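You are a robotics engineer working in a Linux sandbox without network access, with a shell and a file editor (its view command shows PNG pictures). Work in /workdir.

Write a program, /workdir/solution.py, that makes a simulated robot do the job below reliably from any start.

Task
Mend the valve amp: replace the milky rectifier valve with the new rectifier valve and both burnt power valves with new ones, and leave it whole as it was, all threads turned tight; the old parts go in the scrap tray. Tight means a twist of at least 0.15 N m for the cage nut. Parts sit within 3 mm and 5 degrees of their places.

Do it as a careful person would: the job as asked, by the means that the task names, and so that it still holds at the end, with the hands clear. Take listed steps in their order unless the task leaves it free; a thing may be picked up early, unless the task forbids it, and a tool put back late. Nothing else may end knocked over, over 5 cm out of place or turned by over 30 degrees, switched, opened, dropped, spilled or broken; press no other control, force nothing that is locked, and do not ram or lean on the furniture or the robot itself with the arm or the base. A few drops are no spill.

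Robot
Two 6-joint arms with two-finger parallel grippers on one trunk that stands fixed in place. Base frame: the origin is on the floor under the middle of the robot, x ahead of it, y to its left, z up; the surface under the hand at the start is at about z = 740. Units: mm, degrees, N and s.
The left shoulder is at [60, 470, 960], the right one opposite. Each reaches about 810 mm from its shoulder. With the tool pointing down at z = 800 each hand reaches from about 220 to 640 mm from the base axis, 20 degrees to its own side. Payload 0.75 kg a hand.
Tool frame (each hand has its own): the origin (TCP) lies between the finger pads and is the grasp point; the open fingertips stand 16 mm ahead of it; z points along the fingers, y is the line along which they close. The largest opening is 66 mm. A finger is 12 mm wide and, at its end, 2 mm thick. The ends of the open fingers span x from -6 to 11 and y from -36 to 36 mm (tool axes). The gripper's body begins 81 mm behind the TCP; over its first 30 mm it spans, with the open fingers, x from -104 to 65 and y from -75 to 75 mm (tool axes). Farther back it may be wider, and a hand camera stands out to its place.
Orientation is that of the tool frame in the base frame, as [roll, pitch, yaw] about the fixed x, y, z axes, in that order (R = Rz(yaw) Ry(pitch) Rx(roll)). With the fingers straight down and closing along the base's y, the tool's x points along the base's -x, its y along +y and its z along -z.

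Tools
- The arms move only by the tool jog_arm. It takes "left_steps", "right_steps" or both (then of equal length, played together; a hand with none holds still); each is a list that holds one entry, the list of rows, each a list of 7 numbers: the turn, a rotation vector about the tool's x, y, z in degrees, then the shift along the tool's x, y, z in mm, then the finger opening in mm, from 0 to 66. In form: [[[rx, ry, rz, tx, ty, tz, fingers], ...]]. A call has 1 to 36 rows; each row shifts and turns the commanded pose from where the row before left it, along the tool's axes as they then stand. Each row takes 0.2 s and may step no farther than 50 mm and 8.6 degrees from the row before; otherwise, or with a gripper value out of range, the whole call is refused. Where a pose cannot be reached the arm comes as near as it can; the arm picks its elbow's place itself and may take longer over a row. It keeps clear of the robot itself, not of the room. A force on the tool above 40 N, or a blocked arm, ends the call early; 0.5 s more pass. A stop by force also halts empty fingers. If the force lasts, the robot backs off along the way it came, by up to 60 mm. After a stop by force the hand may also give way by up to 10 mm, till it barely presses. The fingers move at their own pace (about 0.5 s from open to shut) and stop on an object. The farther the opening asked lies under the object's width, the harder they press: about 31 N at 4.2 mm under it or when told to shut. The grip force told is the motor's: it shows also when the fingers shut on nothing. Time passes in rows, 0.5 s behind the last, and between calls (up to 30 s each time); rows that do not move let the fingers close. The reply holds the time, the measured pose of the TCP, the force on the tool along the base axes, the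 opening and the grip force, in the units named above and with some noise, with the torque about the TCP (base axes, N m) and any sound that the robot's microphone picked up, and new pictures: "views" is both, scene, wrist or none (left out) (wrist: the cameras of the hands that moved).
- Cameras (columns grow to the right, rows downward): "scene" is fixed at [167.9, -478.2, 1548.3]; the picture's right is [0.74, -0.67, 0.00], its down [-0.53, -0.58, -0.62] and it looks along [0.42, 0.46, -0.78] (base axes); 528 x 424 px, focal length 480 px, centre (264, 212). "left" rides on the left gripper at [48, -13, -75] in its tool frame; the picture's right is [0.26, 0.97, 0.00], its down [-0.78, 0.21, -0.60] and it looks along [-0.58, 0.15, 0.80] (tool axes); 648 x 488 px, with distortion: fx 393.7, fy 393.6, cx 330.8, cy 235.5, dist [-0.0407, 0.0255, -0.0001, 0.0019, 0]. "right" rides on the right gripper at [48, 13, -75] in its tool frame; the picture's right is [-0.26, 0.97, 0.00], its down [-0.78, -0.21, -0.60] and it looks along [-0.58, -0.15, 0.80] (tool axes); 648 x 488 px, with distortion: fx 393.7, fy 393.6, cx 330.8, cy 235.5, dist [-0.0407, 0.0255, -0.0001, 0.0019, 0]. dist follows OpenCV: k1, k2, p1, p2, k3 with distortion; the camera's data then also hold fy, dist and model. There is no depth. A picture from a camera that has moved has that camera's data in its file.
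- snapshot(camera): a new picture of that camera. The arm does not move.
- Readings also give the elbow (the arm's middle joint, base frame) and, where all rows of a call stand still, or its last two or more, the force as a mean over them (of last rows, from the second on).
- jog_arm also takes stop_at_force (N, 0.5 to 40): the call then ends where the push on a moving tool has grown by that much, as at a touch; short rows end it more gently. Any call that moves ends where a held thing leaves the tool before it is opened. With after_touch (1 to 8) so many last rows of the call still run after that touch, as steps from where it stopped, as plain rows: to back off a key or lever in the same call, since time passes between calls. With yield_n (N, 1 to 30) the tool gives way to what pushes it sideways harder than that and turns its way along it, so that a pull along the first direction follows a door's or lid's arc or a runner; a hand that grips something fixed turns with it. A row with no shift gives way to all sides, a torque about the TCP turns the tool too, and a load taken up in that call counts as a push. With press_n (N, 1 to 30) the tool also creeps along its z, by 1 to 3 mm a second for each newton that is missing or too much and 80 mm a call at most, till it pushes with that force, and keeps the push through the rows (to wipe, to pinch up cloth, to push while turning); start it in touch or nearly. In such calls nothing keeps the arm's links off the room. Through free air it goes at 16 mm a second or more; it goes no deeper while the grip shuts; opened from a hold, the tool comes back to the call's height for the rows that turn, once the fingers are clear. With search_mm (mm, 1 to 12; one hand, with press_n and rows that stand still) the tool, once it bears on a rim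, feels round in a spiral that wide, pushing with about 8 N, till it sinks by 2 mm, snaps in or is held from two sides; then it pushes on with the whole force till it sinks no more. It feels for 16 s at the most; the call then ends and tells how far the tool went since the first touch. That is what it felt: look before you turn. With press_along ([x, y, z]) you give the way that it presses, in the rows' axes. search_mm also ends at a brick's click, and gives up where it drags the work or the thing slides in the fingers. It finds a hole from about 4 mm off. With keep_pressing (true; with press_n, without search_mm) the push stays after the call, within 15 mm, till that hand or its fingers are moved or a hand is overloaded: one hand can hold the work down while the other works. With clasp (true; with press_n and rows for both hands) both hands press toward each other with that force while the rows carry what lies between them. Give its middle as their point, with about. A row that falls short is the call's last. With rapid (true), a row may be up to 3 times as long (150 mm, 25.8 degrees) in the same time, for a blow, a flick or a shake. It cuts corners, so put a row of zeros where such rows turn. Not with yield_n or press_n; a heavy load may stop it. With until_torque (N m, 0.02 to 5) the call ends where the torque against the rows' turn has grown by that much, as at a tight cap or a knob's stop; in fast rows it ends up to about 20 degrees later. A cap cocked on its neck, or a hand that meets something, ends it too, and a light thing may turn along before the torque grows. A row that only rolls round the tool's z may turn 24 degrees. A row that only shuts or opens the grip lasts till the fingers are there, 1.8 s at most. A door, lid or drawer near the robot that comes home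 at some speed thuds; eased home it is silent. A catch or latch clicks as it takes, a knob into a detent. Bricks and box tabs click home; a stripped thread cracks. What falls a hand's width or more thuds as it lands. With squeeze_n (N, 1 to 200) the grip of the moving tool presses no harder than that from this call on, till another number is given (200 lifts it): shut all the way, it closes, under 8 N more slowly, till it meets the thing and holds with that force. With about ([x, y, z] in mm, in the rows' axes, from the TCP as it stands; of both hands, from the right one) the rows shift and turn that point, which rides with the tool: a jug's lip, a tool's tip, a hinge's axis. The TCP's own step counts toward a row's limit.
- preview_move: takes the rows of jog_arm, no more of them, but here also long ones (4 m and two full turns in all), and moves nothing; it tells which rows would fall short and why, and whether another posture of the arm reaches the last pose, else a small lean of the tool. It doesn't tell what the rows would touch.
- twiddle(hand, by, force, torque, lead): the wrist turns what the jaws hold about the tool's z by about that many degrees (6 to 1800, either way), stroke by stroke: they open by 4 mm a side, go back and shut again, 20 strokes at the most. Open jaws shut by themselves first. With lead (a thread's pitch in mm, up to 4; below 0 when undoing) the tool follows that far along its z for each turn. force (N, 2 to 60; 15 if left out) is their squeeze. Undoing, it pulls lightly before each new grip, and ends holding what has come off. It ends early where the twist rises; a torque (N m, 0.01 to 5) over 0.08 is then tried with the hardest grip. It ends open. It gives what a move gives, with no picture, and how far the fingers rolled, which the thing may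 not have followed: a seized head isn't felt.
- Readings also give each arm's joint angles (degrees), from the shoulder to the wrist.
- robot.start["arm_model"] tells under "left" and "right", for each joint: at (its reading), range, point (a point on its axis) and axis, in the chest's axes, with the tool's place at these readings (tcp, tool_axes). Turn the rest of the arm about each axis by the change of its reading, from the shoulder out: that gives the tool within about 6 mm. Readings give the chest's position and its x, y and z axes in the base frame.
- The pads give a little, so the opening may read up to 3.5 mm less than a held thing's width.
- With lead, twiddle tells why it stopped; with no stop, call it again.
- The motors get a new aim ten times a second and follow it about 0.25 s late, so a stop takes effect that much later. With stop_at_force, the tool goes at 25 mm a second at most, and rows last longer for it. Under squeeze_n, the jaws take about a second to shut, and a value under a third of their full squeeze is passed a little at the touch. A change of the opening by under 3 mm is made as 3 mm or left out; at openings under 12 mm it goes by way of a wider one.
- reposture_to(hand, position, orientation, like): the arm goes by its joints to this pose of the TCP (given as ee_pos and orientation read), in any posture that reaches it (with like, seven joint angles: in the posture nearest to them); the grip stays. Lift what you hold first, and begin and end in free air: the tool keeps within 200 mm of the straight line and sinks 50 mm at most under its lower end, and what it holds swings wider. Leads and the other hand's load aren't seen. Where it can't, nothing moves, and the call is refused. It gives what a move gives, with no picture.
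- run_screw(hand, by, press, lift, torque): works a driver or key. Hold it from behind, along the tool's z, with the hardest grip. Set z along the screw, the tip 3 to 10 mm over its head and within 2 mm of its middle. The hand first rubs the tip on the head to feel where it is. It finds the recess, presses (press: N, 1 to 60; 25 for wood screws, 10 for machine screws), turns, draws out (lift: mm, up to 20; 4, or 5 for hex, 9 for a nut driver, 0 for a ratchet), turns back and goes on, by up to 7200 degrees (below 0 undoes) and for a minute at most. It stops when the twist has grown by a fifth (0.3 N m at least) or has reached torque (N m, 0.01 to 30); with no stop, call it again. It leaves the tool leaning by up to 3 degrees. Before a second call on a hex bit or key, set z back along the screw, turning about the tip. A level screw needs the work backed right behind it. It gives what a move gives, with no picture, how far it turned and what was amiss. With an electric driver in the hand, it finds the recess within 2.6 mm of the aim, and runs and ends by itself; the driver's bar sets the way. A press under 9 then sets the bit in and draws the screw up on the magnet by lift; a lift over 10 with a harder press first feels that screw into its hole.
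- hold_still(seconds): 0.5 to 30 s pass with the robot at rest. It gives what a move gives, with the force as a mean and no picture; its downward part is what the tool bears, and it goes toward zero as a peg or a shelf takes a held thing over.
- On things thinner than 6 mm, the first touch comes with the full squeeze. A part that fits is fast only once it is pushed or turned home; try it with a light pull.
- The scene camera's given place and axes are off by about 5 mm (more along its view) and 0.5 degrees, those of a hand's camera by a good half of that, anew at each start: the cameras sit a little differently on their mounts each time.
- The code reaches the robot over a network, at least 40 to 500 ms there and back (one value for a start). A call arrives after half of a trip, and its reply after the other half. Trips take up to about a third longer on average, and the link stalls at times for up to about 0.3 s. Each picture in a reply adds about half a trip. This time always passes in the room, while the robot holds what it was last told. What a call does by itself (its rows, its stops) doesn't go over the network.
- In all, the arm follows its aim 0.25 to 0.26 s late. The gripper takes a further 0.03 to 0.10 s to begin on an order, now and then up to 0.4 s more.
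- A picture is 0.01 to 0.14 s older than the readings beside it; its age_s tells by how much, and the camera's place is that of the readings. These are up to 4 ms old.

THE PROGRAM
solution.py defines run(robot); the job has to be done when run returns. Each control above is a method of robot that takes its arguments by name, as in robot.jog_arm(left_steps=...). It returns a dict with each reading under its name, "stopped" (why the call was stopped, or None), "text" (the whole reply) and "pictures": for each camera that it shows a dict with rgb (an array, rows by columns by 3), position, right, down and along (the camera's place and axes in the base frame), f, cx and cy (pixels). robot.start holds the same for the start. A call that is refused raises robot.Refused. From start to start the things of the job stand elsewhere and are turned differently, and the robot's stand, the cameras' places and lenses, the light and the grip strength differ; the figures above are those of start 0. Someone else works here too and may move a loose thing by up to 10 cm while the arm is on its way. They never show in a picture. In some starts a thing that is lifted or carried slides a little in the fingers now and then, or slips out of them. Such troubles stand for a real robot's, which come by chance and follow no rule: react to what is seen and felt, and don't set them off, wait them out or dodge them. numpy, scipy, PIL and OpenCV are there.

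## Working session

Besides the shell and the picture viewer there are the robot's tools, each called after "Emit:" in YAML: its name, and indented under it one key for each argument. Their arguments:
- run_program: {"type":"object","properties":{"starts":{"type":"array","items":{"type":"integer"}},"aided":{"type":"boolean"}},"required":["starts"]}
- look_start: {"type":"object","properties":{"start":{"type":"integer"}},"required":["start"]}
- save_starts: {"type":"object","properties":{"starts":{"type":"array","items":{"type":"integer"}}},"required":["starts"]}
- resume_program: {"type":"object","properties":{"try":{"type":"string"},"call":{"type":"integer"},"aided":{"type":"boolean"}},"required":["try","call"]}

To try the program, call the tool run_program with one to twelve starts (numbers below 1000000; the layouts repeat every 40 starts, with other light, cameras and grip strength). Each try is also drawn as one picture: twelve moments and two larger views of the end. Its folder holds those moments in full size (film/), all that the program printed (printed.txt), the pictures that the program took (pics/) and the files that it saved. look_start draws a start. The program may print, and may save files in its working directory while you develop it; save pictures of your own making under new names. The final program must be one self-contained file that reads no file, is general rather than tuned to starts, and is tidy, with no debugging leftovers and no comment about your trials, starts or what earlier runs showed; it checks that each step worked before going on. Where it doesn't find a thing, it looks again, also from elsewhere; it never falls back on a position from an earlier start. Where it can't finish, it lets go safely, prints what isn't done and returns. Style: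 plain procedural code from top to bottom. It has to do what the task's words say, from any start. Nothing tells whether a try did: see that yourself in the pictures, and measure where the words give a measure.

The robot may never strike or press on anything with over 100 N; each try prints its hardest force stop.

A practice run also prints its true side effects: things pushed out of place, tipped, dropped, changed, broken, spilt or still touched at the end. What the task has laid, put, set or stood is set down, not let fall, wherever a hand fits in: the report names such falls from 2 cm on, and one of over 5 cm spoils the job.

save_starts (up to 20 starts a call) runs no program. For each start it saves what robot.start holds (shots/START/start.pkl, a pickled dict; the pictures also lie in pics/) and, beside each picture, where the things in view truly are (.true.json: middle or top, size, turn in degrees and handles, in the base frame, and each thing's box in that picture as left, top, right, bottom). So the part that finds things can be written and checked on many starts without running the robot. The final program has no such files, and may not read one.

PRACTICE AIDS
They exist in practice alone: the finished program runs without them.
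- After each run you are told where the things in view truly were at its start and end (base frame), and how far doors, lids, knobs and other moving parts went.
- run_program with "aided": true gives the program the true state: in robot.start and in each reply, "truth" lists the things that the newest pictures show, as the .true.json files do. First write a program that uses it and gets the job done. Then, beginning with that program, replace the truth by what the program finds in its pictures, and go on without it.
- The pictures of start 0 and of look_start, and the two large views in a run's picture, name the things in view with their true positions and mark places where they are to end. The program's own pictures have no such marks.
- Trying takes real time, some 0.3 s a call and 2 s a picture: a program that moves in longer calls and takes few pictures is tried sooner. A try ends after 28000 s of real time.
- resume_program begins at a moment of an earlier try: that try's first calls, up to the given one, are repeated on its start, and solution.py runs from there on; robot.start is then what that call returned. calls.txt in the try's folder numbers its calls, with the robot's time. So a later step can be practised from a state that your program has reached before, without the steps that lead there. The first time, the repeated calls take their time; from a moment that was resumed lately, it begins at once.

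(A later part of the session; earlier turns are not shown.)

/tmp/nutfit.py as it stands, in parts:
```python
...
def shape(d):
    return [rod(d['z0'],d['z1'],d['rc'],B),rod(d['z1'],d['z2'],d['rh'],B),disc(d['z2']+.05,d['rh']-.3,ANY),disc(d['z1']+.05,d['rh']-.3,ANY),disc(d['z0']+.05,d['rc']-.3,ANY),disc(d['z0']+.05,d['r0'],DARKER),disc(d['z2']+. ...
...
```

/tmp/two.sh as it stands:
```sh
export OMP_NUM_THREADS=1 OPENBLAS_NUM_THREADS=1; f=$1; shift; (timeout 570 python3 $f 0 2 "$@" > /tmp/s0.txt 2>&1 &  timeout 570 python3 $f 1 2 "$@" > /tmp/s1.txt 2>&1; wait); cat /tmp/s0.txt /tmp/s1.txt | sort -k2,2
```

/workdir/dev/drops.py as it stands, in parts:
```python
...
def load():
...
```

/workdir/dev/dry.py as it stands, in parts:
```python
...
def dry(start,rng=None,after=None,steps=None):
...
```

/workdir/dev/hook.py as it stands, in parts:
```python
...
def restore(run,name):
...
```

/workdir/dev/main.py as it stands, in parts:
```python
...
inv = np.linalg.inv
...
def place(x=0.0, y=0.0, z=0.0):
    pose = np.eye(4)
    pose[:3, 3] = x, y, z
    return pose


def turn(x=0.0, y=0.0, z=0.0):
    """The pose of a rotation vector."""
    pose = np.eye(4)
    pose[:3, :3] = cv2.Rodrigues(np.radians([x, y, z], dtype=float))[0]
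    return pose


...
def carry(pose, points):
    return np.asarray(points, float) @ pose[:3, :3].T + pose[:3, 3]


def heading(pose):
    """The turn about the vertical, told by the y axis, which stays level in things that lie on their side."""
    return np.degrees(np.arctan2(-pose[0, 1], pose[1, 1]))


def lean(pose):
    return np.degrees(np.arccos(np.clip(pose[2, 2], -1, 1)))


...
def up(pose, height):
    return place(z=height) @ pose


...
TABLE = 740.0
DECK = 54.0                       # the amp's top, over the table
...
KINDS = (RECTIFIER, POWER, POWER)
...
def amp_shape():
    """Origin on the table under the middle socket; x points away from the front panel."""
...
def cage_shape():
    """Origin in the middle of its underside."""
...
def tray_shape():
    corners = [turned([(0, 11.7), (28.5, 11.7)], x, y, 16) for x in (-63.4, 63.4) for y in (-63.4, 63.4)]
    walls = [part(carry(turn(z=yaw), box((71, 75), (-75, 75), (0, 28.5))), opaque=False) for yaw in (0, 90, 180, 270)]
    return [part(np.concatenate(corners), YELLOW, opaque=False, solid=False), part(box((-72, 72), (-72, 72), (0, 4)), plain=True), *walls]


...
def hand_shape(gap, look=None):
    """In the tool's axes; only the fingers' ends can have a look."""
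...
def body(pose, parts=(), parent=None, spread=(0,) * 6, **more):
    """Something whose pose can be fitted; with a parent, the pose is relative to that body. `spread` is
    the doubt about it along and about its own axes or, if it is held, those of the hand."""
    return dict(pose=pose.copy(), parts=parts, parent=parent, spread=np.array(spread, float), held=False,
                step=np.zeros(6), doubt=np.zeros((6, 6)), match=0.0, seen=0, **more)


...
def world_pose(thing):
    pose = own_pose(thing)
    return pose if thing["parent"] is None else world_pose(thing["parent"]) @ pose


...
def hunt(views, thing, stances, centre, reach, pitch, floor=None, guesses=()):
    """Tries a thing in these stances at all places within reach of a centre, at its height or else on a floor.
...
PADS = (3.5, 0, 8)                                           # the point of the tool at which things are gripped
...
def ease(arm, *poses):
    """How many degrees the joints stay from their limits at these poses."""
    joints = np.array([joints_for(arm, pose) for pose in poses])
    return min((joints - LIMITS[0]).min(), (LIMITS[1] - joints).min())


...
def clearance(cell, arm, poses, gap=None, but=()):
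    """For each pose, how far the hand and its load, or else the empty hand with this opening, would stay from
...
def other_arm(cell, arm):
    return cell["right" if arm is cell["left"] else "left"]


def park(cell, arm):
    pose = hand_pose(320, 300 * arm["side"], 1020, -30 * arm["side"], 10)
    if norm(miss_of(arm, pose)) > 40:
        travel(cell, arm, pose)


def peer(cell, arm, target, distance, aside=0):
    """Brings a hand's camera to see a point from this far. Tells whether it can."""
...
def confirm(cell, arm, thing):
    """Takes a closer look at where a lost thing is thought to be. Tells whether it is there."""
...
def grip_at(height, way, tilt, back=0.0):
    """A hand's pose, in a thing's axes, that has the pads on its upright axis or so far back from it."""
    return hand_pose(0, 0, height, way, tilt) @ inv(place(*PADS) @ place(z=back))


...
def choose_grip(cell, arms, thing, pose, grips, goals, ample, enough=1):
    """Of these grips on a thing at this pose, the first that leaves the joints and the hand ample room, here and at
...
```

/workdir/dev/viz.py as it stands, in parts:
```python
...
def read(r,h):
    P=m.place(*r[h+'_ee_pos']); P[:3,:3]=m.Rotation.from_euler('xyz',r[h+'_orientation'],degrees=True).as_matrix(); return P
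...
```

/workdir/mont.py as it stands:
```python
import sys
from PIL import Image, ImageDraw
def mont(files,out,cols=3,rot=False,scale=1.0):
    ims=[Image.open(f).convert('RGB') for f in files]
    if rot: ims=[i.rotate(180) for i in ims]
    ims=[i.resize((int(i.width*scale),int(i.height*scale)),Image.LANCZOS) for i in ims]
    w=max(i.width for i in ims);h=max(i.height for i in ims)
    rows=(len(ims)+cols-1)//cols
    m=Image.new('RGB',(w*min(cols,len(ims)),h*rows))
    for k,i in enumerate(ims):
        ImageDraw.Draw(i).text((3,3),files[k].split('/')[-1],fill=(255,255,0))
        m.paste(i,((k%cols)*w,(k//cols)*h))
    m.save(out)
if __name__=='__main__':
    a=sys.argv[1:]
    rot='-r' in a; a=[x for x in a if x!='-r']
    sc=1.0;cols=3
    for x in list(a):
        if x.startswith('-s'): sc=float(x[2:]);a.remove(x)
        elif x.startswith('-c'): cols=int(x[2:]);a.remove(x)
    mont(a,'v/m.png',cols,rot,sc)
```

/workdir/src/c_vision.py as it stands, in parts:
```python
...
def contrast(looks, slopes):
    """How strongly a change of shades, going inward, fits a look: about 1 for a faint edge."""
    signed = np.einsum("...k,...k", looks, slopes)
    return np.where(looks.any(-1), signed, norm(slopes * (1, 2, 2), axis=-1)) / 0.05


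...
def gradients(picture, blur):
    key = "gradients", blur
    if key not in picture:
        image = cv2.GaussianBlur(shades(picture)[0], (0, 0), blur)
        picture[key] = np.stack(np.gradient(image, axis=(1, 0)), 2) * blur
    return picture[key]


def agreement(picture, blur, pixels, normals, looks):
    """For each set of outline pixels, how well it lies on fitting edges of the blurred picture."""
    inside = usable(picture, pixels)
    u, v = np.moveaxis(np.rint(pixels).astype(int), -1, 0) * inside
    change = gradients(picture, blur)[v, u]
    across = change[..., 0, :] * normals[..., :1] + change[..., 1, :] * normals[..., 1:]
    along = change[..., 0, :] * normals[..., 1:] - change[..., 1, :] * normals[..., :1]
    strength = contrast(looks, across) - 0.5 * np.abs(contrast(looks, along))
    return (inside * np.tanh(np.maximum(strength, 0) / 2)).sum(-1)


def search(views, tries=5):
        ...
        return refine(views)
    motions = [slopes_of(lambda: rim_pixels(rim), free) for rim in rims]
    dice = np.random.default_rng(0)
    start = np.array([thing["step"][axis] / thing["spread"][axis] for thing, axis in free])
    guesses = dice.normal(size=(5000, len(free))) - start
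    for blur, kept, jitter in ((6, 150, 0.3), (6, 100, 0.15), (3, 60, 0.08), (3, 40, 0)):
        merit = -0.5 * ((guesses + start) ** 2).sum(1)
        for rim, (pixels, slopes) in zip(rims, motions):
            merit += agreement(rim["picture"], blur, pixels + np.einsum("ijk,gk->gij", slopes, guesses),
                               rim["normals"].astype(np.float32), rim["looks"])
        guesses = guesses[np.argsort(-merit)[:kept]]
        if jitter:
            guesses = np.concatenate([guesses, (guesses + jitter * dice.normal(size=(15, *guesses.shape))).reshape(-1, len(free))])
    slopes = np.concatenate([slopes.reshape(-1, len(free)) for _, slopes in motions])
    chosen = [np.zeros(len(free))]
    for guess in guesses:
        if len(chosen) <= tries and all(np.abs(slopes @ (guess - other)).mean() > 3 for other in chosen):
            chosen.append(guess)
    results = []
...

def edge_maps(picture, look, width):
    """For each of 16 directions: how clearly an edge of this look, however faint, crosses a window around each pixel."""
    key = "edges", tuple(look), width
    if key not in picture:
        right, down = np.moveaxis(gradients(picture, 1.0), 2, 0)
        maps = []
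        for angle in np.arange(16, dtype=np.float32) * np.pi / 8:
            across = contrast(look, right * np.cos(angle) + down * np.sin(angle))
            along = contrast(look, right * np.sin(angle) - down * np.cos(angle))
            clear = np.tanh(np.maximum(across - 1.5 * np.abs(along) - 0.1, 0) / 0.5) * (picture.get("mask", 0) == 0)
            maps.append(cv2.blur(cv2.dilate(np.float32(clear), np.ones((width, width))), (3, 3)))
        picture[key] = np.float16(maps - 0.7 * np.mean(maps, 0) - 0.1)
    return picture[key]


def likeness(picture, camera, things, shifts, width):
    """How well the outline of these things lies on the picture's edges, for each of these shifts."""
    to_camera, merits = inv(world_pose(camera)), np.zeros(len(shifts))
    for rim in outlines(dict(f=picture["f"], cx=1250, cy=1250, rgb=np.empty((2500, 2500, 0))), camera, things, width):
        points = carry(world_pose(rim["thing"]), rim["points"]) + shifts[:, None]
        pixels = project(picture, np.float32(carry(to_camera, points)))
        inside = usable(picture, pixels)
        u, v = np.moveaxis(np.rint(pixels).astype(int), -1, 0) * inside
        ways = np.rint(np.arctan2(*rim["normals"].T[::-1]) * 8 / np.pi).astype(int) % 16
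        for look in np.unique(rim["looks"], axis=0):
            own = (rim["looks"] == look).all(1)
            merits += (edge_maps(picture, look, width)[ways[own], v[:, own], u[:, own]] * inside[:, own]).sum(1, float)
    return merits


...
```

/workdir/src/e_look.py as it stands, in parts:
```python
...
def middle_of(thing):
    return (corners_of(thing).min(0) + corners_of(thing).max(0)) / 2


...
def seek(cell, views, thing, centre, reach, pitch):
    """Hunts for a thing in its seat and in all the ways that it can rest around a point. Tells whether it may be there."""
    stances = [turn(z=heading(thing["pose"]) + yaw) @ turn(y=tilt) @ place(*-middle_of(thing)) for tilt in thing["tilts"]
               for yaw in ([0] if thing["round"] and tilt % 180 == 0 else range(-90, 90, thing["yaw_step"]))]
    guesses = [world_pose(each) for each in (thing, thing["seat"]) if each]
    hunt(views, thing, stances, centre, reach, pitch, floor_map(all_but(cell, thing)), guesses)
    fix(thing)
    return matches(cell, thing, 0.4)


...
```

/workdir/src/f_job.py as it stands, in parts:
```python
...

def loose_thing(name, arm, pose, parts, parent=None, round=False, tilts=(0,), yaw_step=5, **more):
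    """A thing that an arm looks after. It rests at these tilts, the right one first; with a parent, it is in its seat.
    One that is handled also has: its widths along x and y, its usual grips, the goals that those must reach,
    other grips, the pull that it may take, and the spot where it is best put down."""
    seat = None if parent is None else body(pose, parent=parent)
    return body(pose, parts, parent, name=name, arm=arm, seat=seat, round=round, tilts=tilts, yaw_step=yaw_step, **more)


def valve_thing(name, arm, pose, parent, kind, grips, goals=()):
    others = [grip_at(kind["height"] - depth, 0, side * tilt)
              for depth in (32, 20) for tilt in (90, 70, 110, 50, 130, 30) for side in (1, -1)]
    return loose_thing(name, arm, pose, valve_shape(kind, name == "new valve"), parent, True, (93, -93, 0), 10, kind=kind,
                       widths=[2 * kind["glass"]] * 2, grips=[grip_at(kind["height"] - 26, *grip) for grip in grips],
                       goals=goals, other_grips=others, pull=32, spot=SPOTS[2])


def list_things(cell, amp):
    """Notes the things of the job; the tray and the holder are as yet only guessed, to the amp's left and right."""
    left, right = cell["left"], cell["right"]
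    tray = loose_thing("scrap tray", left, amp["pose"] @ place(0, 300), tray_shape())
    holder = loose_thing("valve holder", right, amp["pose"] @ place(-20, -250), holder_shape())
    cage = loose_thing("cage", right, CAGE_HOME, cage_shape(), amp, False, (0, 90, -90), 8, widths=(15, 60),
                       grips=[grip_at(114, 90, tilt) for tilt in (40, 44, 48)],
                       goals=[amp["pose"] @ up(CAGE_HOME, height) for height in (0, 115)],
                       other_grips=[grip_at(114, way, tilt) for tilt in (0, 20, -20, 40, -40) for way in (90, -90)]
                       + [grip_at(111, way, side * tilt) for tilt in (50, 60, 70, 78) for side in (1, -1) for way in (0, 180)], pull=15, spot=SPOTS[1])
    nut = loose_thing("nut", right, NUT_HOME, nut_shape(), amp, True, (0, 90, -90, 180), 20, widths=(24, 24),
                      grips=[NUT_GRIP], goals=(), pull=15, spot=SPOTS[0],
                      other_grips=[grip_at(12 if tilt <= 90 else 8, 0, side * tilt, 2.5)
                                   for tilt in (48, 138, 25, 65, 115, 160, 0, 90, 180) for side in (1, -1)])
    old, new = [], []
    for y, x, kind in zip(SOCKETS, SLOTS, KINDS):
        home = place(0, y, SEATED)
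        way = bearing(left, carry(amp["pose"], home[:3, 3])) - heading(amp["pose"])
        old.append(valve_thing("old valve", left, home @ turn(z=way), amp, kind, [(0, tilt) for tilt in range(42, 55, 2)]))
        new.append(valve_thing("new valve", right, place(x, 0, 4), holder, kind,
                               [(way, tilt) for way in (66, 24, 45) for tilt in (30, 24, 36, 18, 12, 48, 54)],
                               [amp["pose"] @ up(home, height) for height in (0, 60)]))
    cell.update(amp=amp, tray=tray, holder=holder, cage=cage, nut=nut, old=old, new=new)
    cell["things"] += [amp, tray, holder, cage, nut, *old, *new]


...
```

```bash
cd /workdir; free -m; nproc; cat /sys/fs/cgroup/memory.max /sys/fs/cgroup/memory.peak /sys/fs/cgroup/memory.events 2>/dev/null; for s in 1 4; do ls runs/042_start$s; cat runs/042_start$s/printed.txt; tail -3 runs/042_start$s/trace.txt | cut -c1-200; done; ls -d runs/042*; df -h /workdir /tmp | cat
```

```text
               total        used        free      shared  buff/cache   available
Mem:            3984         358        3334          13         522        3626
Swap:              0           0           0
2
calls.txt
film
film.png
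fit_008_0.jpg
pics
plays.pkl
printed.txt
solution.py
trace.txt
plan {1: 15, 4: 30}
[12 24s] set_grip<calibrate_camera r 4  [ 314.6  -70.1 1060.7] F [-0.2 -3.1 -2.4] Tz 0.0 gap 42.3  
[14 26s] set_grip<calibrate_camera r 4  [ 315.3  -70.5 1060.9] F [ 0.1 -2.  -1.4] Tz 0.08 gap 66.1  
[15 26s] CAL right True [-0.6 -0.7  3.   0.1  0.   0. ] [np.float64(0.71), np.float64(0.59), np.float64(0.84), np.float64(0.97)]
calls.txt
film
film.png
fit_008_0.jpg
fit_016_0.jpg
fit_019_0.jpg
obs.pkl
pics
plays.pkl
printed.txt
solution.py
trace.txt
plan {1: 230, 4: 330}
[17 33s] travel<park r 19  [ 310.2 -310.  1016.8] F [-0.3 -0.2 -0.6] Tz 0.02 gap 66.0  
[18 38s] travel<peer l 16  [ 361.6  275.9 1029.7] F [ 1.7 -0.2  0.9] Tz 0.01 gap 66.0  
[19 38s] LOOK survey_view ok amp 0.77/77 l[-4.1  3.8 -1.7 -0.3 -0.4  0.1] 3.5s
runs/042_start1
runs/042_start10
runs/042_start11
runs/042_start12
runs/042_start13
runs/042_start14
runs/042_start2
runs/042_start3
runs/042_start4
runs/042_start5
runs/042_start6
runs/042_start9
Filesystem      Size  Used Avail Use% Mounted on
/dev/vda        252G  4.7G   77G   6% /
/dev/vda        252G  4.7G   77G   6% /
```

```bash
cd /workdir; dmesg 2>/dev/null | grep -iE "oom|killed" | tail -5; cat > /tmp/mem.py <<'E'
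import sys,resource,tracemalloc,time; sys.path.insert(0,'/workdir/dev')
rss=lambda: resource.getrusage(resource.RUSAGE_SELF).ru_maxrss//1024
import main as m, pickle, numpy as np, nutset as ns
from main import *
print('import',rss())
V=[v for v in pickle.load(open('dev/nutset.pkl','rb')) if v['run']=='040_start8']
print('load',rss())
v=V[4]; print(v['caller'])
amp=body(np.eye(4),amp_shape()); cage=body(place(z=DECK),cage_shape(),amp); hand=body(v['hand'],hand_shape(66),spread=(6,6,6,3,3,1)); cam=body(inv(v['hand'])@v['cam'],parent=hand)
p=ns.pic(v)
for name in ('search','likeness','edge_maps','agreement','floor_map'):
    def wrap(f,name=name):
        def g(*a,**k):
            r0=rss(); r=f(*a,**k)
            if rss()>r0+3: print(name,r0,'->',rss())
            return r
        return g
    setattr(m,name,wrap(getattr(m,name)))
t=time.time(); m.hunt([(p,cam,[hand,amp,cage])],amp,[turn(z=y) for y in range(-30,31,4)],(520,0,TABLE),170,10); print('hunt',rss(),time.time()-t)
print([(k,getattr(x,'nbytes',0)//2**20) for k,x in p.items() if not isinstance(k,str)])
E
python3 /tmp/mem.py
```

```text
import 80
load 91
sight
edge_maps 91 -> 180
edge_maps 180 -> 207
edge_maps 207 -> 217
edge_maps 217 -> 227
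edge_maps 227 -> 236
likeness 91 -> 236
edge_maps 236 -> 265
likeness 236 -> 265
agreement 265 -> 290
search 265 -> 290
agreement 290 -> 318
search 290 -> 318
hunt 318 7.661377191543579
[(('gradients', 1.0), 7), (('edges', (np.float32(-1.0), np.float32(-1.0), np.float32(-1.0)), 13), 9), (('edges', (np.float32(0.0), np.float32(-2.0), np.float32(0.0)), 13), 9), (('edges', (np.float32(0.0), np.float32(3.0), np.float32(0.0)), 13), 9), (('edges', (np.float32(1.0), np.float32(-2.0), np.float32(0.0)), 13), 9), (('edges', (np.float32(1.0), np.float32(-2.0), np.float32(1.0)), 13), 9), (('edges', (np.float32(0.0), np.float32(0.0), np.float32(0.0)), 13), 9), (('edges', (np.float32(-1.0), np.float32(0.0), np.float32(-1.0)), 13), 9), (('gradients', 6), 7), (('gradients', 3), 7)]
```

```bash
cd /workdir; python3 - <<'E'
p='src/c_vision.py'; s=open(p).read()
s=s.replace('''            merit += agreement(rim["picture"], blur, pixels + np.einsum("ijk,gk->gij", slopes, guesses),
                               rim["normals"].astype(np.float32), rim["looks"])
''','''            merit += np.concatenate([agreement(rim, blur, pixels + np.einsum("ijk,gk->gij", slopes, some))
                                     for some in np.array_split(guesses, 10)])
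''')
s=s.replace('''def agreement(picture, blur, pixels, normals, looks):
    """For each set of outline pixels, how well it lies on fitting edges of the blurred picture."""
''','''def agreement(rim, blur, pixels):
    """For each set of pixels for an outline, how well it lies on fitting edges of the blurred picture."""
    picture, normals, looks = rim["picture"], np.float32(rim["normals"]), rim["looks"]
''')
a=s.index("def edge_maps("); b=s.index("def likeness(")
s=s[:a]+'''def edge_maps(picture, look, width):
    """For each of 16 directions: how clearly an edge of this look, however faint, crosses a window around each pixel."""
    key = "edges", tuple(look), width
    if key not in picture:
        right, down = np.moveaxis(gradients(picture, 1.0), 2, 0)
        maps = picture[key] = np.zeros((16, *right.shape[:2]), np.int8)
        for way, angle in enumerate(np.arange(16, dtype=np.float32) * np.pi / 8):
            across = contrast(look, right * np.cos(angle) + down * np.sin(angle))
            along = contrast(look, right * np.sin(angle) - down * np.cos(angle))
            clear = np.tanh(np.maximum(across - 1.5 * np.abs(along) - 0.1, 0) / 0.5) * (picture.get("mask", 0) == 0)
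            maps[way] = cv2.blur(cv2.dilate(np.uint8(100 * clear), np.ones((width, width))), (3, 3))
        maps -= np.int8(0.7 * maps.mean(0) + 10)
    return picture[key]


'''+s[b:]
open(p,'w').write(s)

p='src/e_look.py'; s=open(p).read()
s=s.replace('''    stances = [turn(z=heading(thing["pose"]) + yaw) @ turn(y=tilt) @ place(*-middle_of(thing)) for tilt in thing["tilts"]
               for yaw in ([0] if thing["round"] and tilt % 180 == 0 else range(-90, 90, thing["yaw_step"]))]''','''    stances = [turn(z=heading(cell["amp"]["pose"]) + yaw) @ turn(y=tilt) @ place(*-middle_of(thing))
               for tilt in thing["tilts"] for yaw in ([0] if thing["round"] and tilt % 180 == 0 else thing["yaws"])]''')
open(p,'w').write(s)
p='src/f_job.py'; s=open(p).read()
s=s.replace('''round=False, tilts=(0,), yaw_step=5, **more):
    """A thing that an arm looks after. It rests at these tilts, the right one first; with a parent, it is in its seat.''','''round=False, tilts=(0,), yaws=range(-90, 90, 8), **more):
    """A thing that an arm looks after. It rests at these yaws and tilts, the right one first; with a parent, it is in its seat.''').replace("yaw_step=yaw_step","yaws=yaws")
s=s.replace("(93, -93, 0), 10, kind=kind","(93, -93, 0), kind=kind").replace("(0, 90, -90), 8, widths","(0, 90, -90), widths").replace("(0, 90, -90, 180), 20, widths","(0, 90, -90, 180), range(-90, 90, 20), widths")
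s=s.replace("place(0, 300), tray_shape())","place(0, 300), tray_shape(), yaws=range(-45, 45, 5))")
open(p,'w').write(s)
E
./build.sh; python3 /tmp/mem.py | tail -3 | cut -c1-100; cat dev/grasp.py; cat dev/dry.py | head -70
```

```text
likeness 168 -> 174
hunt 174 8.591482877731323
[(('gradients', 1.0), 7), (('edges', (np.float32(-1.0), np.float32(-1.0), np.float32(-1.0)), 13), 4)
"""dry rescue of the sampled falls"""
import sys,pickle,time; sys.path.insert(0,'/workdir/dev')
import dry, drops, main as m; from main import *
T=pickle.load(open('/workdir/dev/truefit3.pkl','rb'))
D=sorted(drops.load(),key=lambda r:r['name'])
for r in D[int(sys.argv[1])::int(sys.argv[2])]:
    if len(sys.argv)>3 and not any(w in r['file']+r['name'] for w in sys.argv[3:]): continue
    start=int(r['file'].split('/')[0][9:]); k=int(r['file'][-5]); t0=time.time()
    assert dry.dry(start,None,steps=k+1+(k>1)) is None
    cell=dry.CELL[0]; n=r['name']; thing=cell[n] if n in cell else cell[n[:3]][int(n[3])]
    dry.GR.clear()
    P=inv(r['W'])@T[r['file']]
    if thing['round']:
        z=P[:3,2]; P=place(*P[:3,3])@turn(z=np.degrees(np.arctan2(z[1],z[0])))@turn(y=lean(P))
    thing.update(pose=P,parent=None); settle(cell,thing)
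    for a in 'left','right': park(cell,cell[a])
    txt=f"{n} {r['file'][9:-4]} {carry(thing['pose'] if thing['parent'] is None else world_pose(thing),middle_of(thing))} {heading(P):.0f}/{lean(P):.0f}"
    res=''
    try:
        step=STEPS[k+1+(k>1)]; step[1](cell,*step[2:])
        if n=='nut': dry.GR.append('|'); take_cage_off(cell); set_nut_aside(cell,8); put_cage_on(cell); put_nut_on(cell)
    except Trouble as e: res=f'TROUBLE {e}'
    print('x',txt,res,*[g for g in dry.GR if not(n=='nut' and ('cag' in g or '271' in g))],f'{time.time()-t0:.0f}s',flush=True)
"""kinematic dry run of the job: ideal arms, looks always succeed"""
import sys,pickle,time,json,glob; sys.path.insert(0,'/workdir/dev')
import main as m; from main import *
np.set_printoptions(precision=0,suppress=True,linewidth=200)
def holder_of(s):
    for f in glob.glob(f'/workdir/shots/{s}/pics/*.true.json'):
        j=json.load(open(f)); j=j if isinstance(j,list) else j.get('things',j)
        for t in j:
            if t['name']=='valve holder': return upright(*t['centre'][:2],740,t['yaw']+90)
    return upright(545,-307,740,-6)
LOG=[]; CELL=[None]; CHECK=False; WIDTH={'left':0,'right':0}
def play(arm,steps,rest=2,**k):
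    f=sys._getframe(1); n=[]
    while f and f.f_code.co_filename.endswith('main.py'): n.append(f.f_code.co_name); f=f.f_back
    poses=[true_pose(arm,j) for j,_ in steps]
    c=clearance(CELL[0],arm,poses).min() if CHECK else 0
    set_joints(arm,forward(arm,steps[-1][0])); arm['aim']=forward(arm,steps[-1][0]); arm['grip']=steps[-1][1]
    arm['gap']=max(steps[-1][1],WIDTH[arm['name']]); arm['hand']['parts']=hand_shape(arm['gap']); arm['force']=np.zeros(3); arm['heard']='snap'
    LOG.append(f"{arm['name'][0]} {'<'.join(x for x in n if x!='follow')} n={len(steps)} top={max(p[2,3] for p in poses):.0f} {where(arm)[:3,3]} q{arm['joints']} c={c:.0f}")
def look(cell,arms,loose=(),*a,**k):
    for t in cell['things']: t['match'],t['seen']=1,100
    return True
def find(cell,t):
    t['pose']=HOLDER[0] if t is cell['holder'] else TRAY[0]
    park(cell,other_arm(cell,t['arm'])); assert confirm(cell,t['arm'],t)
_lift=m.lift
def lift(arm,t,g,*a): WIDTH[arm['name']]=width_at(t,g)-1.6; return _lift(arm,t,g,*a)
def pull(arm,h,most): move(arm,up(where(arm),h)); return True
def lower(arm,pose,most=15): move(arm,pose)
def find_amp(cell,arm):
    travel(cell, arm, facing(arm, (520, 0, TABLE + 40), -30 * arm["side"], 8, 450))
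    return inv(place(501,-50,740))@where(arm),place(501,-50,740)
m.play=play; m.look=look; m.lift=lift; m.pull=pull; m.lower=lower; m.learn_lag=lambda *a:None; m.find_amp=find_amp; m.learn_warp=lambda a:None; m.find=find
m.push=lambda arm,poses,f,p=None: move(arm,up(poses[-1],-3))
m.twirl=lambda arm,nut,way,r,t: (move(arm,world_pose(nut)@NUT_GRIP),way>0)[1]
_ap=m.approach; GR=[]
def approach(cell,arm,t,g):
    P=world_pose(t)@g
    GR.append(f"{arm['name'][0]}.{t['name'][:3]} {heading(g):.0f}/{180-lean(g):.0f}:{ease(arm,P,P@place(z=-70),*[x@g for x in t['goals'] if t.get('well_held')]):.0f}/{clearance(cell,arm,[P],opening_for(t,g),[t])[0]:.0f}"); return _ap(cell,arm,t,g)
m.approach=approach
_rel=m.release
def release(arm,parent=None):
    t=arm['load']
    if t is not None and parent is None: GR.append(f"down@{world_pose(t)[:2,3]}/{lean(world_pose(t)):.0f}")
    _rel(arm,parent)
m.release=release
HOLDER=[None]; TRAY=[place(537,230,740)]
def dry(start,rng=None,after=None,steps=None):
    class R: pass
    r=R(); r.start=pickle.load(open(f'/workdir/shots/{start}/start.pkl','rb'))
    arms=new_arm(r,'left'),new_arm(r,'right')
    cell=CELL[0]=dict(left=arms[0],right=arms[1],lost=None,things=[a['hand'] for a in arms]+[body(np.eye(4),stand_shape())]); LOG.clear(); GR.clear(); HOLDER[0]=holder_of(start)
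    for a in arms:
        a['lag']*=0
        if rng is not None: a['warp'][:9]=rng.normal(size=9)*[1.5,.8,1,3.5,2,2.5,12,10,3]; set_joints(a,forward(a,a['joints']))
    for k,(text,step,*args) in enumerate(STEPS[:steps]):
        try:
            step(cell,*args)
            if after: after(cell,k)
        except Trouble as t: return f'{text}: {t} | '+LOG[-1]
if __name__=='__main__':
    for s in range(int(sys.argv[1]),40,int(sys.argv[2])):
        t=time.time(); print(s,holder_of(s)[:2,3],round(heading(holder_of(s))),dry(s,np.random.default_rng(s),steps=12),*(GR if s<2 else GR[7:]),f'{time.time()-t:.0f}s',flush=True)
```

```bash
cd /workdir; python3 - <<'E'
p='dev/dry.py'; s=open(p).read()
s=s.replace("assert confirm(cell,t['arm'],t)","assert peer(cell,t['arm'],t['pose'][:3,3],330)")
open(p,'w').write(s)
E
for s in 11 2 6 9 14; do echo == $s; awk '/INJECT/{n++} n>=1' runs/042_start$s/trace.txt | grep -E "INJECT|HUNT|SETTLE|Trouble|LOOK (confirm|sight)|APPROACH" | awk -v s=$s '/INJECT/{n++} (s==11||n>=2)' | head -14 | cut -c1-170; done
```

```text
== 11
[119 516s] INJECT DROP cage [ 325.6  -34.1 1048.3]
[120 523s] Trouble: the cage slipped out.
[128 538s] HUNT cage [234.7   0.1 770.4] -14/90 0.59/148 1 views 10s
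[130 552s] HUNT cage [238.8   0.2 763.9] -15/96 0.67/161 1 views 4s
[131 552s] LOOK confirm ok amp 0.93/112 r[-0.  -0.1  0.2 -0.  -0.   0. ] cage 0.64/161 d[-0.3  0.7 -0.6  0.2 -0.1 -0.8] 2.9s
[131 552s] SETTLE cage [239.5   0.6 763.6] -14/96 -> [239.5   0.6 769.1] -14/90 
[131 552s] Trouble: the cage can't be reached.
[134 561s] Trouble: the cage can't be reached.
[137 565s] Trouble: the cage can't be reached.
[140 568s] Trouble: the cage can't be reached.
[143 572s] Trouble: the cage can't be reached.
[146 576s] Trouble: the cage can't be reached.
== 2
[251 850s] INJECT DROP old valve [521.5  -0.2 935.9]
[252 856s] Trouble: the old valve slipped out.
[260 869s] HUNT old valve [645.6  -8.5 861.2] 41/91 0.56/39 1 views 3s
[262 877s] HUNT old valve [644.7   0.  862.6] 109/97 0.62/74 1 views 3s
[263 877s] LOOK confirm ok amp 0.74/177 l[-0.2 -0.2 -0.1 -0.  -0.1  0. ] old1 0.66/74 d[ 0.6 -0.1 -0.  -0.3 -0.1  0.1] 3.9s
[263 877s] SETTLE old1 [644.6  -0.1 863.1] 108/97 -> [644.6  -0.1 862.4] 108/93 
[263 877s] Trouble: the old valve can't be reached.
[269 890s] Trouble: the old valve can't be reached.
[272 893s] Trouble: the old valve can't be reached.
[275 896s] Trouble: the old valve can't be reached.
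[278 899s] Trouble: the old valve can't be reached.
[281 902s] Trouble: the old valve can't be reached.
== 6
[220 696s] INJECT DROP old valve [538.2 -14.5 932.1]
[221 701s] Trouble: the old valve slipped out.
[229 716s] HUNT old valve [ 552.  -128.1  806.9] -74/94 0.85/23 1 views 3s
[231 723s] HUNT old valve [ 551.8 -127.2  807.7] -74/93 0.78/44 1 views 2s
[232 723s] LOOK confirm ok amp 0.81/276 l[-0.6 -0.  -0.5  0.  -0.1  0. ] old2 0.70/71 d[-1.2  0.9  0.4  0.7  0.6 -0.5] 2.8s
[232 723s] SETTLE old2 [ 552.2 -127.5  808.4] -75/93 -> [ 552.2 -127.5  809.4] -75/93 
[232 723s] Trouble: the old valve can't be reached.
[238 737s] Trouble: the old valve can't be reached.
[244 748s] Trouble: the old valve can't be reached.
[247 752s] Trouble: the old valve can't be reached.
[250 756s] Trouble: the old valve can't be reached.
[253 760s] Trouble: the old valve can't be reached.
== 9
[172 558s] INJECT DROP old valve [523.8 111.6 893.2]
[173 564s] Trouble: the old valve slipped out.
[181 579s] HUNT old valve [519.6 169.3 786.4] -1/93 0.51/45 1 views 2s
[183 585s] HUNT old valve [519.8 167.7 786.3] 2/93 0.36/72 1 views 2s
[184 585s] LOOK confirm FAILED amp 0.74/171 l[-0.2 -0.1 -0.1 -0.  -0.   0. ] old0 0.47/73 d[ 0.  0.  0.  0. -0.  0.] 2.7s
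[186 593s] HUNT old valve [529.3 171.3 786.5] 3/92 0.59/93 2 views 3s
[188 602s] HUNT old valve [526.4 168.2 783.7] 4/93 0.51/72 1 views 2s
[189 602s] LOOK confirm ok amp 0.71/188 l[-0.2 -0.2 -0.4 -0.  -0.   0. ] old0 0.55/72 d[-0.4 -1.   1.4 -0.4 -0.1  0. ] 1.9s
[189 602s] SETTLE old0 [525.1 167.4 783.1] 3/93 -> [525.1 167.4 784.8] 3/93 
[189 602s] APPROACH left old0 grip -0/42 [525.1 167.4 784.8] -178/93
[191 613s] LOOK sight FAILED amp 0.85/145 l[-3.1 -0.5 -1.1 -0.  -0.1 -0.1] old0 0.33/75 d[ 0.  0.  0.  0. -0. -0.] 2.1s
[191 613s] Trouble: the old valve isn't where it was.
[199 632s] HUNT old valve [521.7 165.1 784.5] -177/93 0.49/50 1 views 2s
[201 637s] HUNT old valve [527.3 167.8 785.4] -177/92 0.49/73 1 views 2s
== 14
[311 1028s] INJECT DROP new valve [ 498.  -156.6  898.7]
[312 1033s] Trouble: the new valve slipped out.
[320 1049s] HUNT new valve [ 366.1 -138.5  754.3] -89/94 0.52/40 1 views 4s
[322 1059s] HUNT new valve [ 362.  -143.1  757.8] -86/95 0.56/88 1 views 4s
[323 1059s] LOOK confirm ok amp 0.98/274 r[-0.  -0.1 -0.1 -0.  -0.1 -0. ] new2 0.64/88 d[ 1.9 -0.3  1.  -0.1 -0.7  0.2] 6.6s
[323 1059s] SETTLE new2 [ 361.6 -142.   759.1] -86/95 -> [ 361.6 -142.   755.4] -86/93 
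[323 1059s] APPROACH right new2 grip -0/90 [ 361.6 -142.   755.4] -86/93
[325 1075s] LOOK sight ok amp 0.86/14 r[ 1.3  0.3  0.4  0.   0.2 -0. ] new2 0.54/109 d[-0.3  2.8  2.6 -1.7 -1.2  0.9] 2.5s
[328 1081s] LOOK sight FAILED amp 0.00/0 r[ 0.3 -1.5  1.2  0.3  0.1 -0. ] new2 0.44/150 d[ 0.  0.  0.  0.  0. -0.] 2.5s
[328 1081s] Trouble: the new valve isn't where it was.
[336 1101s] HUNT new valve [ 363.1 -141.   756. ] -86/94 0.55/44 1 views 4s
[338 1111s] HUNT new valve [ 362.8 -140.8  756.7] -85/93 0.51/87 1 views 4s
[339 1111s] LOOK confirm ok amp 0.98/266 r[-0.8  0.  -0.9 -0.  -0.1 -0. ] new2 0.55/86 d[-0.   0.5  0.1  0.2 -0.1 -0. ] 6.2s
[339 1111s] SETTLE new2 [ 363.2 -140.6  756.6] -85/93 -> [ 363.2 -140.6  755.4] -85/93 
```

```bash
cd /workdir; python3 mont.py -c3 runs/042_start11/fit_131_0.jpg runs/042_start2/fit_263_0.jpg runs/042_start6/fit_232_0.jpg runs/042_start9/fit_191_0.jpg runs/042_start14/fit_325_0.jpg runs/042_start14/fit_328_0.jpg; python3 -c "
import cv2; a=cv2.imread('v/m.png'); print(a.shape)"
```

```text
(976, 1944, 3)
```

View /workdir/v/m.png

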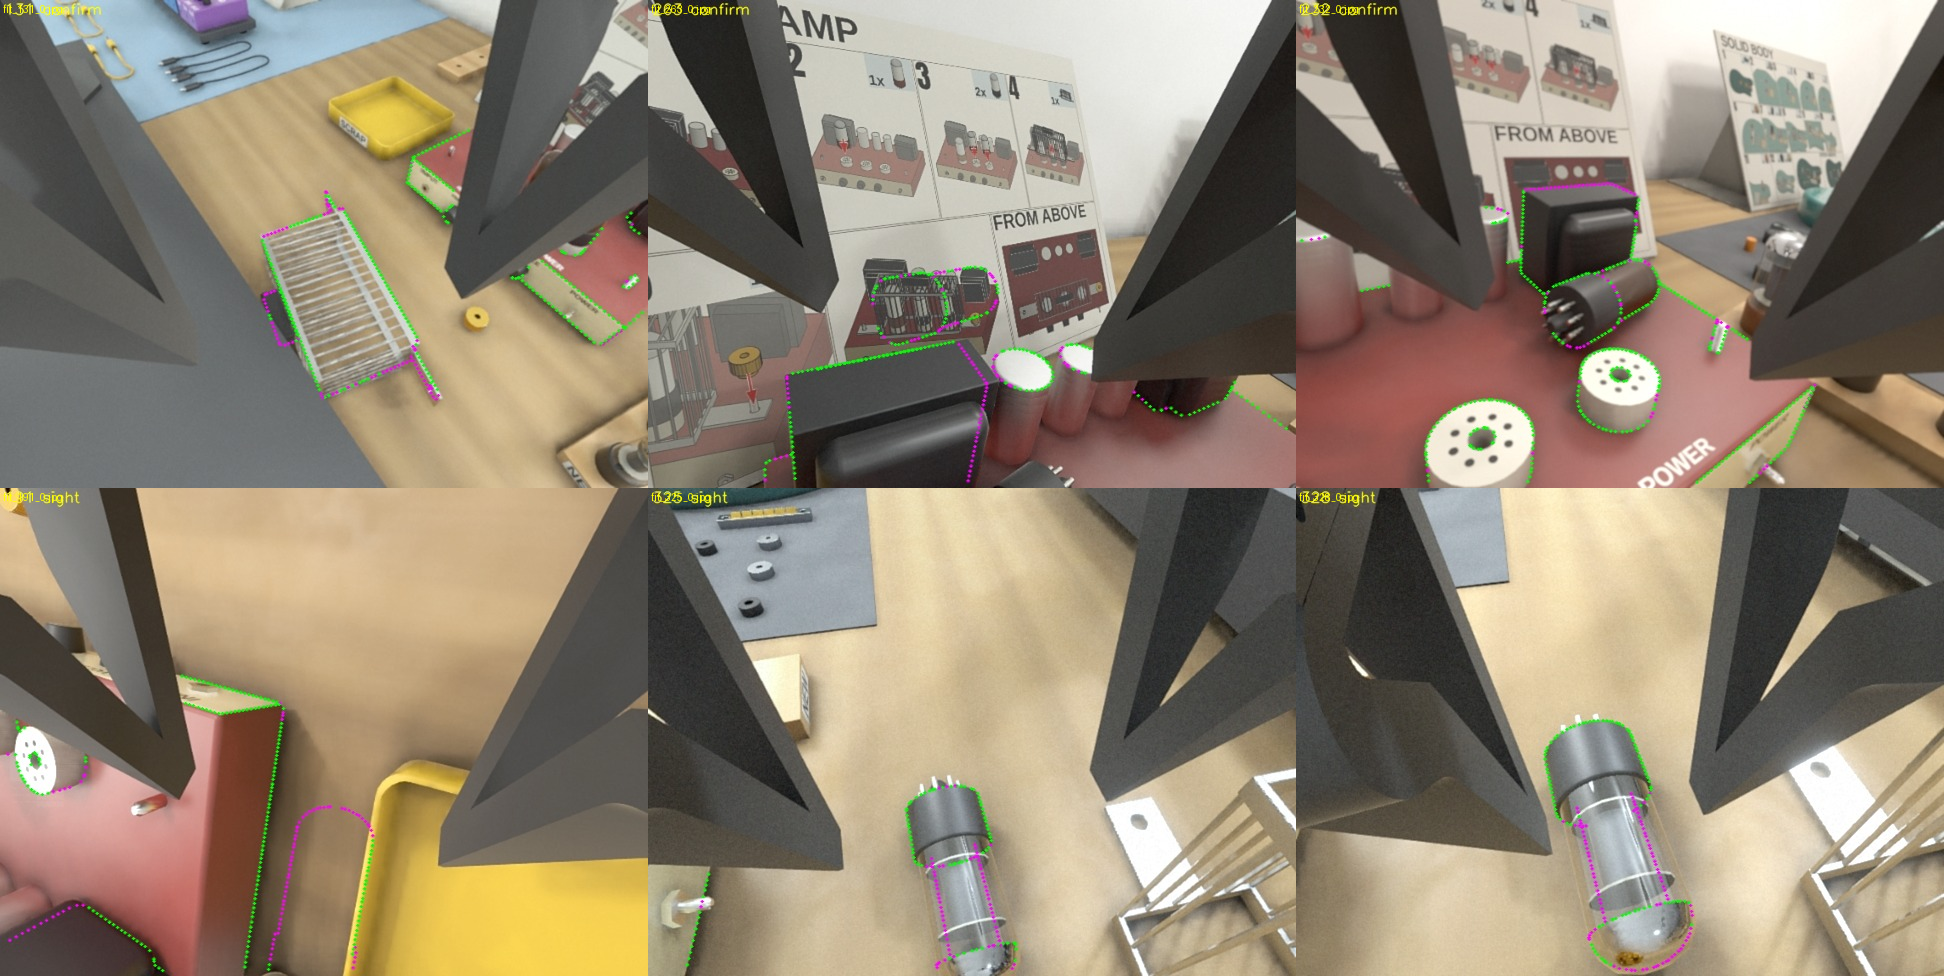

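```bash
cd /workdir; ls runs/042_start6/ck_* runs/042_start9/ck_* runs/042_start2/ck_* runs/042_start11/ck_* runs/042_start14/ck_* | tr '\n' ' ' | sed 's/runs\/042_//g'; cat > /tmp/why.py <<'E'
import sys,os; sys.path.insert(0,'/workdir/dev'); os.chdir('/tmp')
import hook, main as m; from main import *
cell=hook.restore('042_start6','t232'); t=cell['old'][2]; P=world_pose(t)
print(carry(inv(cell['amp']['pose'])@P,[middle_of(t),(0,0,0),(0,0,82)]))
R=[]
for arm in cell['left'],cell['right']:
  for h in (22,35,50,62):
    for tilt in (30,50,70,90,110,130,150):
      for side in (1,-1):
        for spin in range(-180,180,15):
            g=grip_at(h,0,side*tilt); H=P@turn(z=spin)@g
            if H[2,2]>-.5 or abs(H[2,1])>.5: continue
            poses=[H@place(z=-70),H@place(z=-35),H,up(H,35)]
            e=ease(arm,*poses)
            if e<-15: continue
            but=[t,other_arm(cell,arm)['hand']]
            c=clearance(cell,arm,poses,38,but); c2=clearance(cell,arm,poses[:1],66,but)
            R.append((min(e,2*c.min(),2*c2.min()),arm['name'],h,side*tilt,spin,round(e),c.round(),c2.round(),H[:3,2].round(2)))
R.sort(key=lambda r:-r[0])
for r in R[:14]: print(*r)
E
python3 /tmp/why.py
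```

```text
start11/ck_s0.pkl start11/ck_s1.pkl start11/ck_t120.pkl start11/ck_t131.pkl start11/ck_t134.pkl start11/ck_t137.pkl start11/ck_t140.pkl start11/ck_t143.pkl start14/ck_s0.pkl start14/ck_s1.pkl start14/ck_s2.pkl start14/ck_s3.pkl start14/ck_s4.pkl start14/ck_s5.pkl start14/ck_s6.pkl start14/ck_s7.pkl start14/ck_s8.pkl start14/ck_t312.pkl start14/ck_t328.pkl start14/ck_t341.pkl start14/ck_t359.pkl start14/ck_t374.pkl start14/ck_t387.pkl start14/ck_t94.pkl start2/ck_s0.pkl start2/ck_s1.pkl start2/ck_s2.pkl start2/ck_s3.pkl start2/ck_s4.pkl start2/ck_t252.pkl start2/ck_t263.pkl start2/ck_t269.pkl start2/ck_t272.pkl start2/ck_t275.pkl start2/ck_t278.pkl start2/ck_t97.pkl start6/ck_s0.pkl start6/ck_s1.pkl start6/ck_s2.pkl start6/ck_s3.pkl start6/ck_s4.pkl start6/ck_s5.pkl start6/ck_t118.pkl start6/ck_t221.pkl start6/ck_t232.pkl start6/ck_t238.pkl start6/ck_t244.pkl start6/ck_t247.pkl start6/ck_t250.pkl start9/ck_s0.pkl start9/ck_s1.pkl start9/ck_s2.pkl start9/ck_s3.pkl start9/ck_t120.pkl start9/ck_t173.pkl start9/ck_t191.pkl start9/ck_t204.pkl start9/ck_t260.pkl start9/ck_t266.pkl start9/ck_t272.pkl [232] [[  50.   -92.5   69.4]
 [  38.5  -47.1   71.9]
 [  58.6 -126.4   67.6]]
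[232] 6.259380121065533 right 22 90 15 18 [30. 22.  3. 19.] [30.] [ 0.2  0.1 -1. ]
[232] 6.196576973573883 right 22 -90 -165 18 [30. 22.  3. 19.] [30.] [ 0.2  0.1 -1. ]
[232] 4.444088048653612 right 22 110 15 8 [30. 20.  2. 17.] [30.] [ 0.3 -0.2 -0.9]
[232] 3.877692741845493 right 22 -70 -165 21 [30. 14.  2. 18.] [29.] [ 0.1  0.4 -0.9]
[232] 3.7007987200113917 right 22 -110 -165 7 [30. 21.  2. 17.] [30.] [ 0.3 -0.2 -0.9]
[232] 3.420233533243618 right 35 -110 -165 9 [30. 20.  2.  9.] [30.] [ 0.3 -0.2 -0.9]
[232] 3.0833531863372627 right 35 110 15 10 [30. 20.  2.  9.] [30.] [ 0.3 -0.2 -0.9]
[232] 0.17324587076534215 right 35 -90 -165 19 [30. 14.  0.  9.] [30.] [ 0.2  0.1 -1. ]
[232] -1.3692026827056338 right 22 70 15 21 [30. 14. -1. 17.] [29.] [ 0.1  0.4 -0.9]
[232] -1.4224233775197916 right 35 90 15 19 [30. 15. -1.  9.] [30.] [ 0.2  0.1 -1. ]
[232] -2.053795524289228 right 50 -110 -165 11 [30. 13. -1.  4.] [30.] [ 0.3 -0.2 -0.9]
[232] -2.0798382007133114 right 22 90 30 26 [30. 15. -1. 20.] [30.] [ 0.5  0.2 -0.9]
[232] -2.6359514694216273 right 50 110 15 12 [30. 13. -1.  4.] [30.] [ 0.3 -0.2 -0.9]
[232] -3.1857437516635656 right 22 -90 -150 25 [30. 15. -2. 20.] [30.] [ 0.5  0.2 -0.9]
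```

```bash
cd /workdir; cat > dev/reach.py <<'E'
"""which fallen valves can be gripped, by which family of grips"""
import sys,pickle,time,os; sys.path.insert(0,'/workdir/dev')
import dry, drops, main as m; from main import *
T=pickle.load(open('/workdir/dev/truefit3.pkl','rb'))
D=[r for r in sorted(drops.load(),key=lambda r:r['name']) if r['name'][:3]=='old' and r['t']['tilt']>10]
S=[(r['file'][9:-4],int(r['file'].split('/')[0][9:]),int(r['name'][3]),inv(r['W'])@T[r['file']]) for r in D]
def lying(c,yaw,k): return place(*c)@turn(z=yaw+90)@turn(y=93)@place(z=-KINDS[k]['height']/2)
S+=[('42_2',2,1,lying((556,18,809),8,1)),('42_6',6,2,lying((547,-135,809),-163,2)),('42_9',9,0,lying((606,146,776),-70,0))]
def scene(start,k,P):
    assert dry.dry(start,None,steps=4+k) is None
    cell=dry.CELL[0]; thing=cell['old'][k]; z=P[:3,2]
    thing.update(pose=place(*P[:3,3])@turn(z=np.degrees(np.arctan2(z[1],z[0])))@turn(y=lean(P)),parent=None)
    for a in 'left','right': park(cell,cell[a])
    return cell,thing
if __name__=='__main__':
  for name,start,k,P in S[int(sys.argv[1])::int(sys.argv[2])]:
    cell,thing=scene(start,k,P); H=thing['kind']['height']; out=[]
    TI=(90,70,110,50,130,35,145)
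    fam=dict(now=thing['other_grips'],
             base=[grip_at(h,0,s*t) for h in (H-32,H-18,22) for t in TI for s in (1,-1)],
             back=[grip_at(h,0,s*t,4) for h in (H-32,H-18,22) for t in TI for s in (1,-1)],
             swivel=[grip_at(h,0,s*t,3)@place(*PADS)@turn(z=w)@inv(place(*PADS)) for h in (H-32,H-18,22) for t in TI for s in (1,-1) for w in (25,-25)],
             shift=[grip_at(h,0,s*t,3)@place(y=w) for h in (H-32,H-18,22) for t in TI for s in (1,-1) for w in (6,-6)])
    for f,G in fam.items():
        c=choose_grip(cell,[cell['left'],cell['right']],thing,thing['pose'],G,(),4,1)
        if c: out.append(f+':'+c[0]['name'][0]); break
    print('x',name,f'old{k}',carry(thing['pose'],middle_of(thing))-(501,-50,740),f"{heading(thing['pose']):.0f}/{lean(P):.0f}",*out,flush=True)
E
sh /tmp/two.sh dev/reach.py
```

```text
x 13/drop_2 old0 [30.5 84.2 70.7] -58/92 now:l
x 13/drop_4 old2 [115.8 177.7  14.7] -11/93 swivel:l
x 14/drop_2 old0 [ 47.3 106.5  71.2] -69/91 base:l
x 14/drop_4 old2 [ 44.5 -39.2  68.8] -19/92 now:r
x 15/drop_2 old0 [157.7 182.6  17.3] 29/91 back:l
x 15/drop_3 old1 [ 59.1 331.7  18.3] -174/93
x 15/drop_4 old2 [ 68.5 290.   18.9] 140/92 back:l
x 16/drop_2 old0 [ 55.1 326.3  19.6] -174/93 back:l
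x 16/drop_3 old1 [55.1 41.6 68.4] 6/94 now:r
x 16/drop_4 old2 [  8.3 169.   14.9] -165/94
x 17/drop_2 old0 [-21. 173.  17.] 7/92 swivel:l
x 17/drop_4 old2 [36.9 80.2 69.4] -105/92 now:r
x 2/drop_2 old0 [ 61.8 172.4  16.6] 6/93
x 2/drop_4 old2 [ 41.7 -96.7  69.8] -40/93 now:r
x 3/drop_2 old0 [ 50.9 333.7  19.3] -178/93 base:l
x 3/drop_3 old1 [ 35.2 102.7  69.5] 76/91 now:l
x 3/drop_4 old2 [ 22.1 109.8  68.7] 79/94 now:l
x 4/drop_3 old1 [47.9 31.9 68.3] -146/93 now:r
x 42_2 old1 [54.2 73.9 68.7] 98/93 back:r
x 42_6 old2 [ 47.7 -90.7  68.7] -73/93 base:r
x 42_9 old0 [110.6 198.   35.7] 20/93 now:l
```

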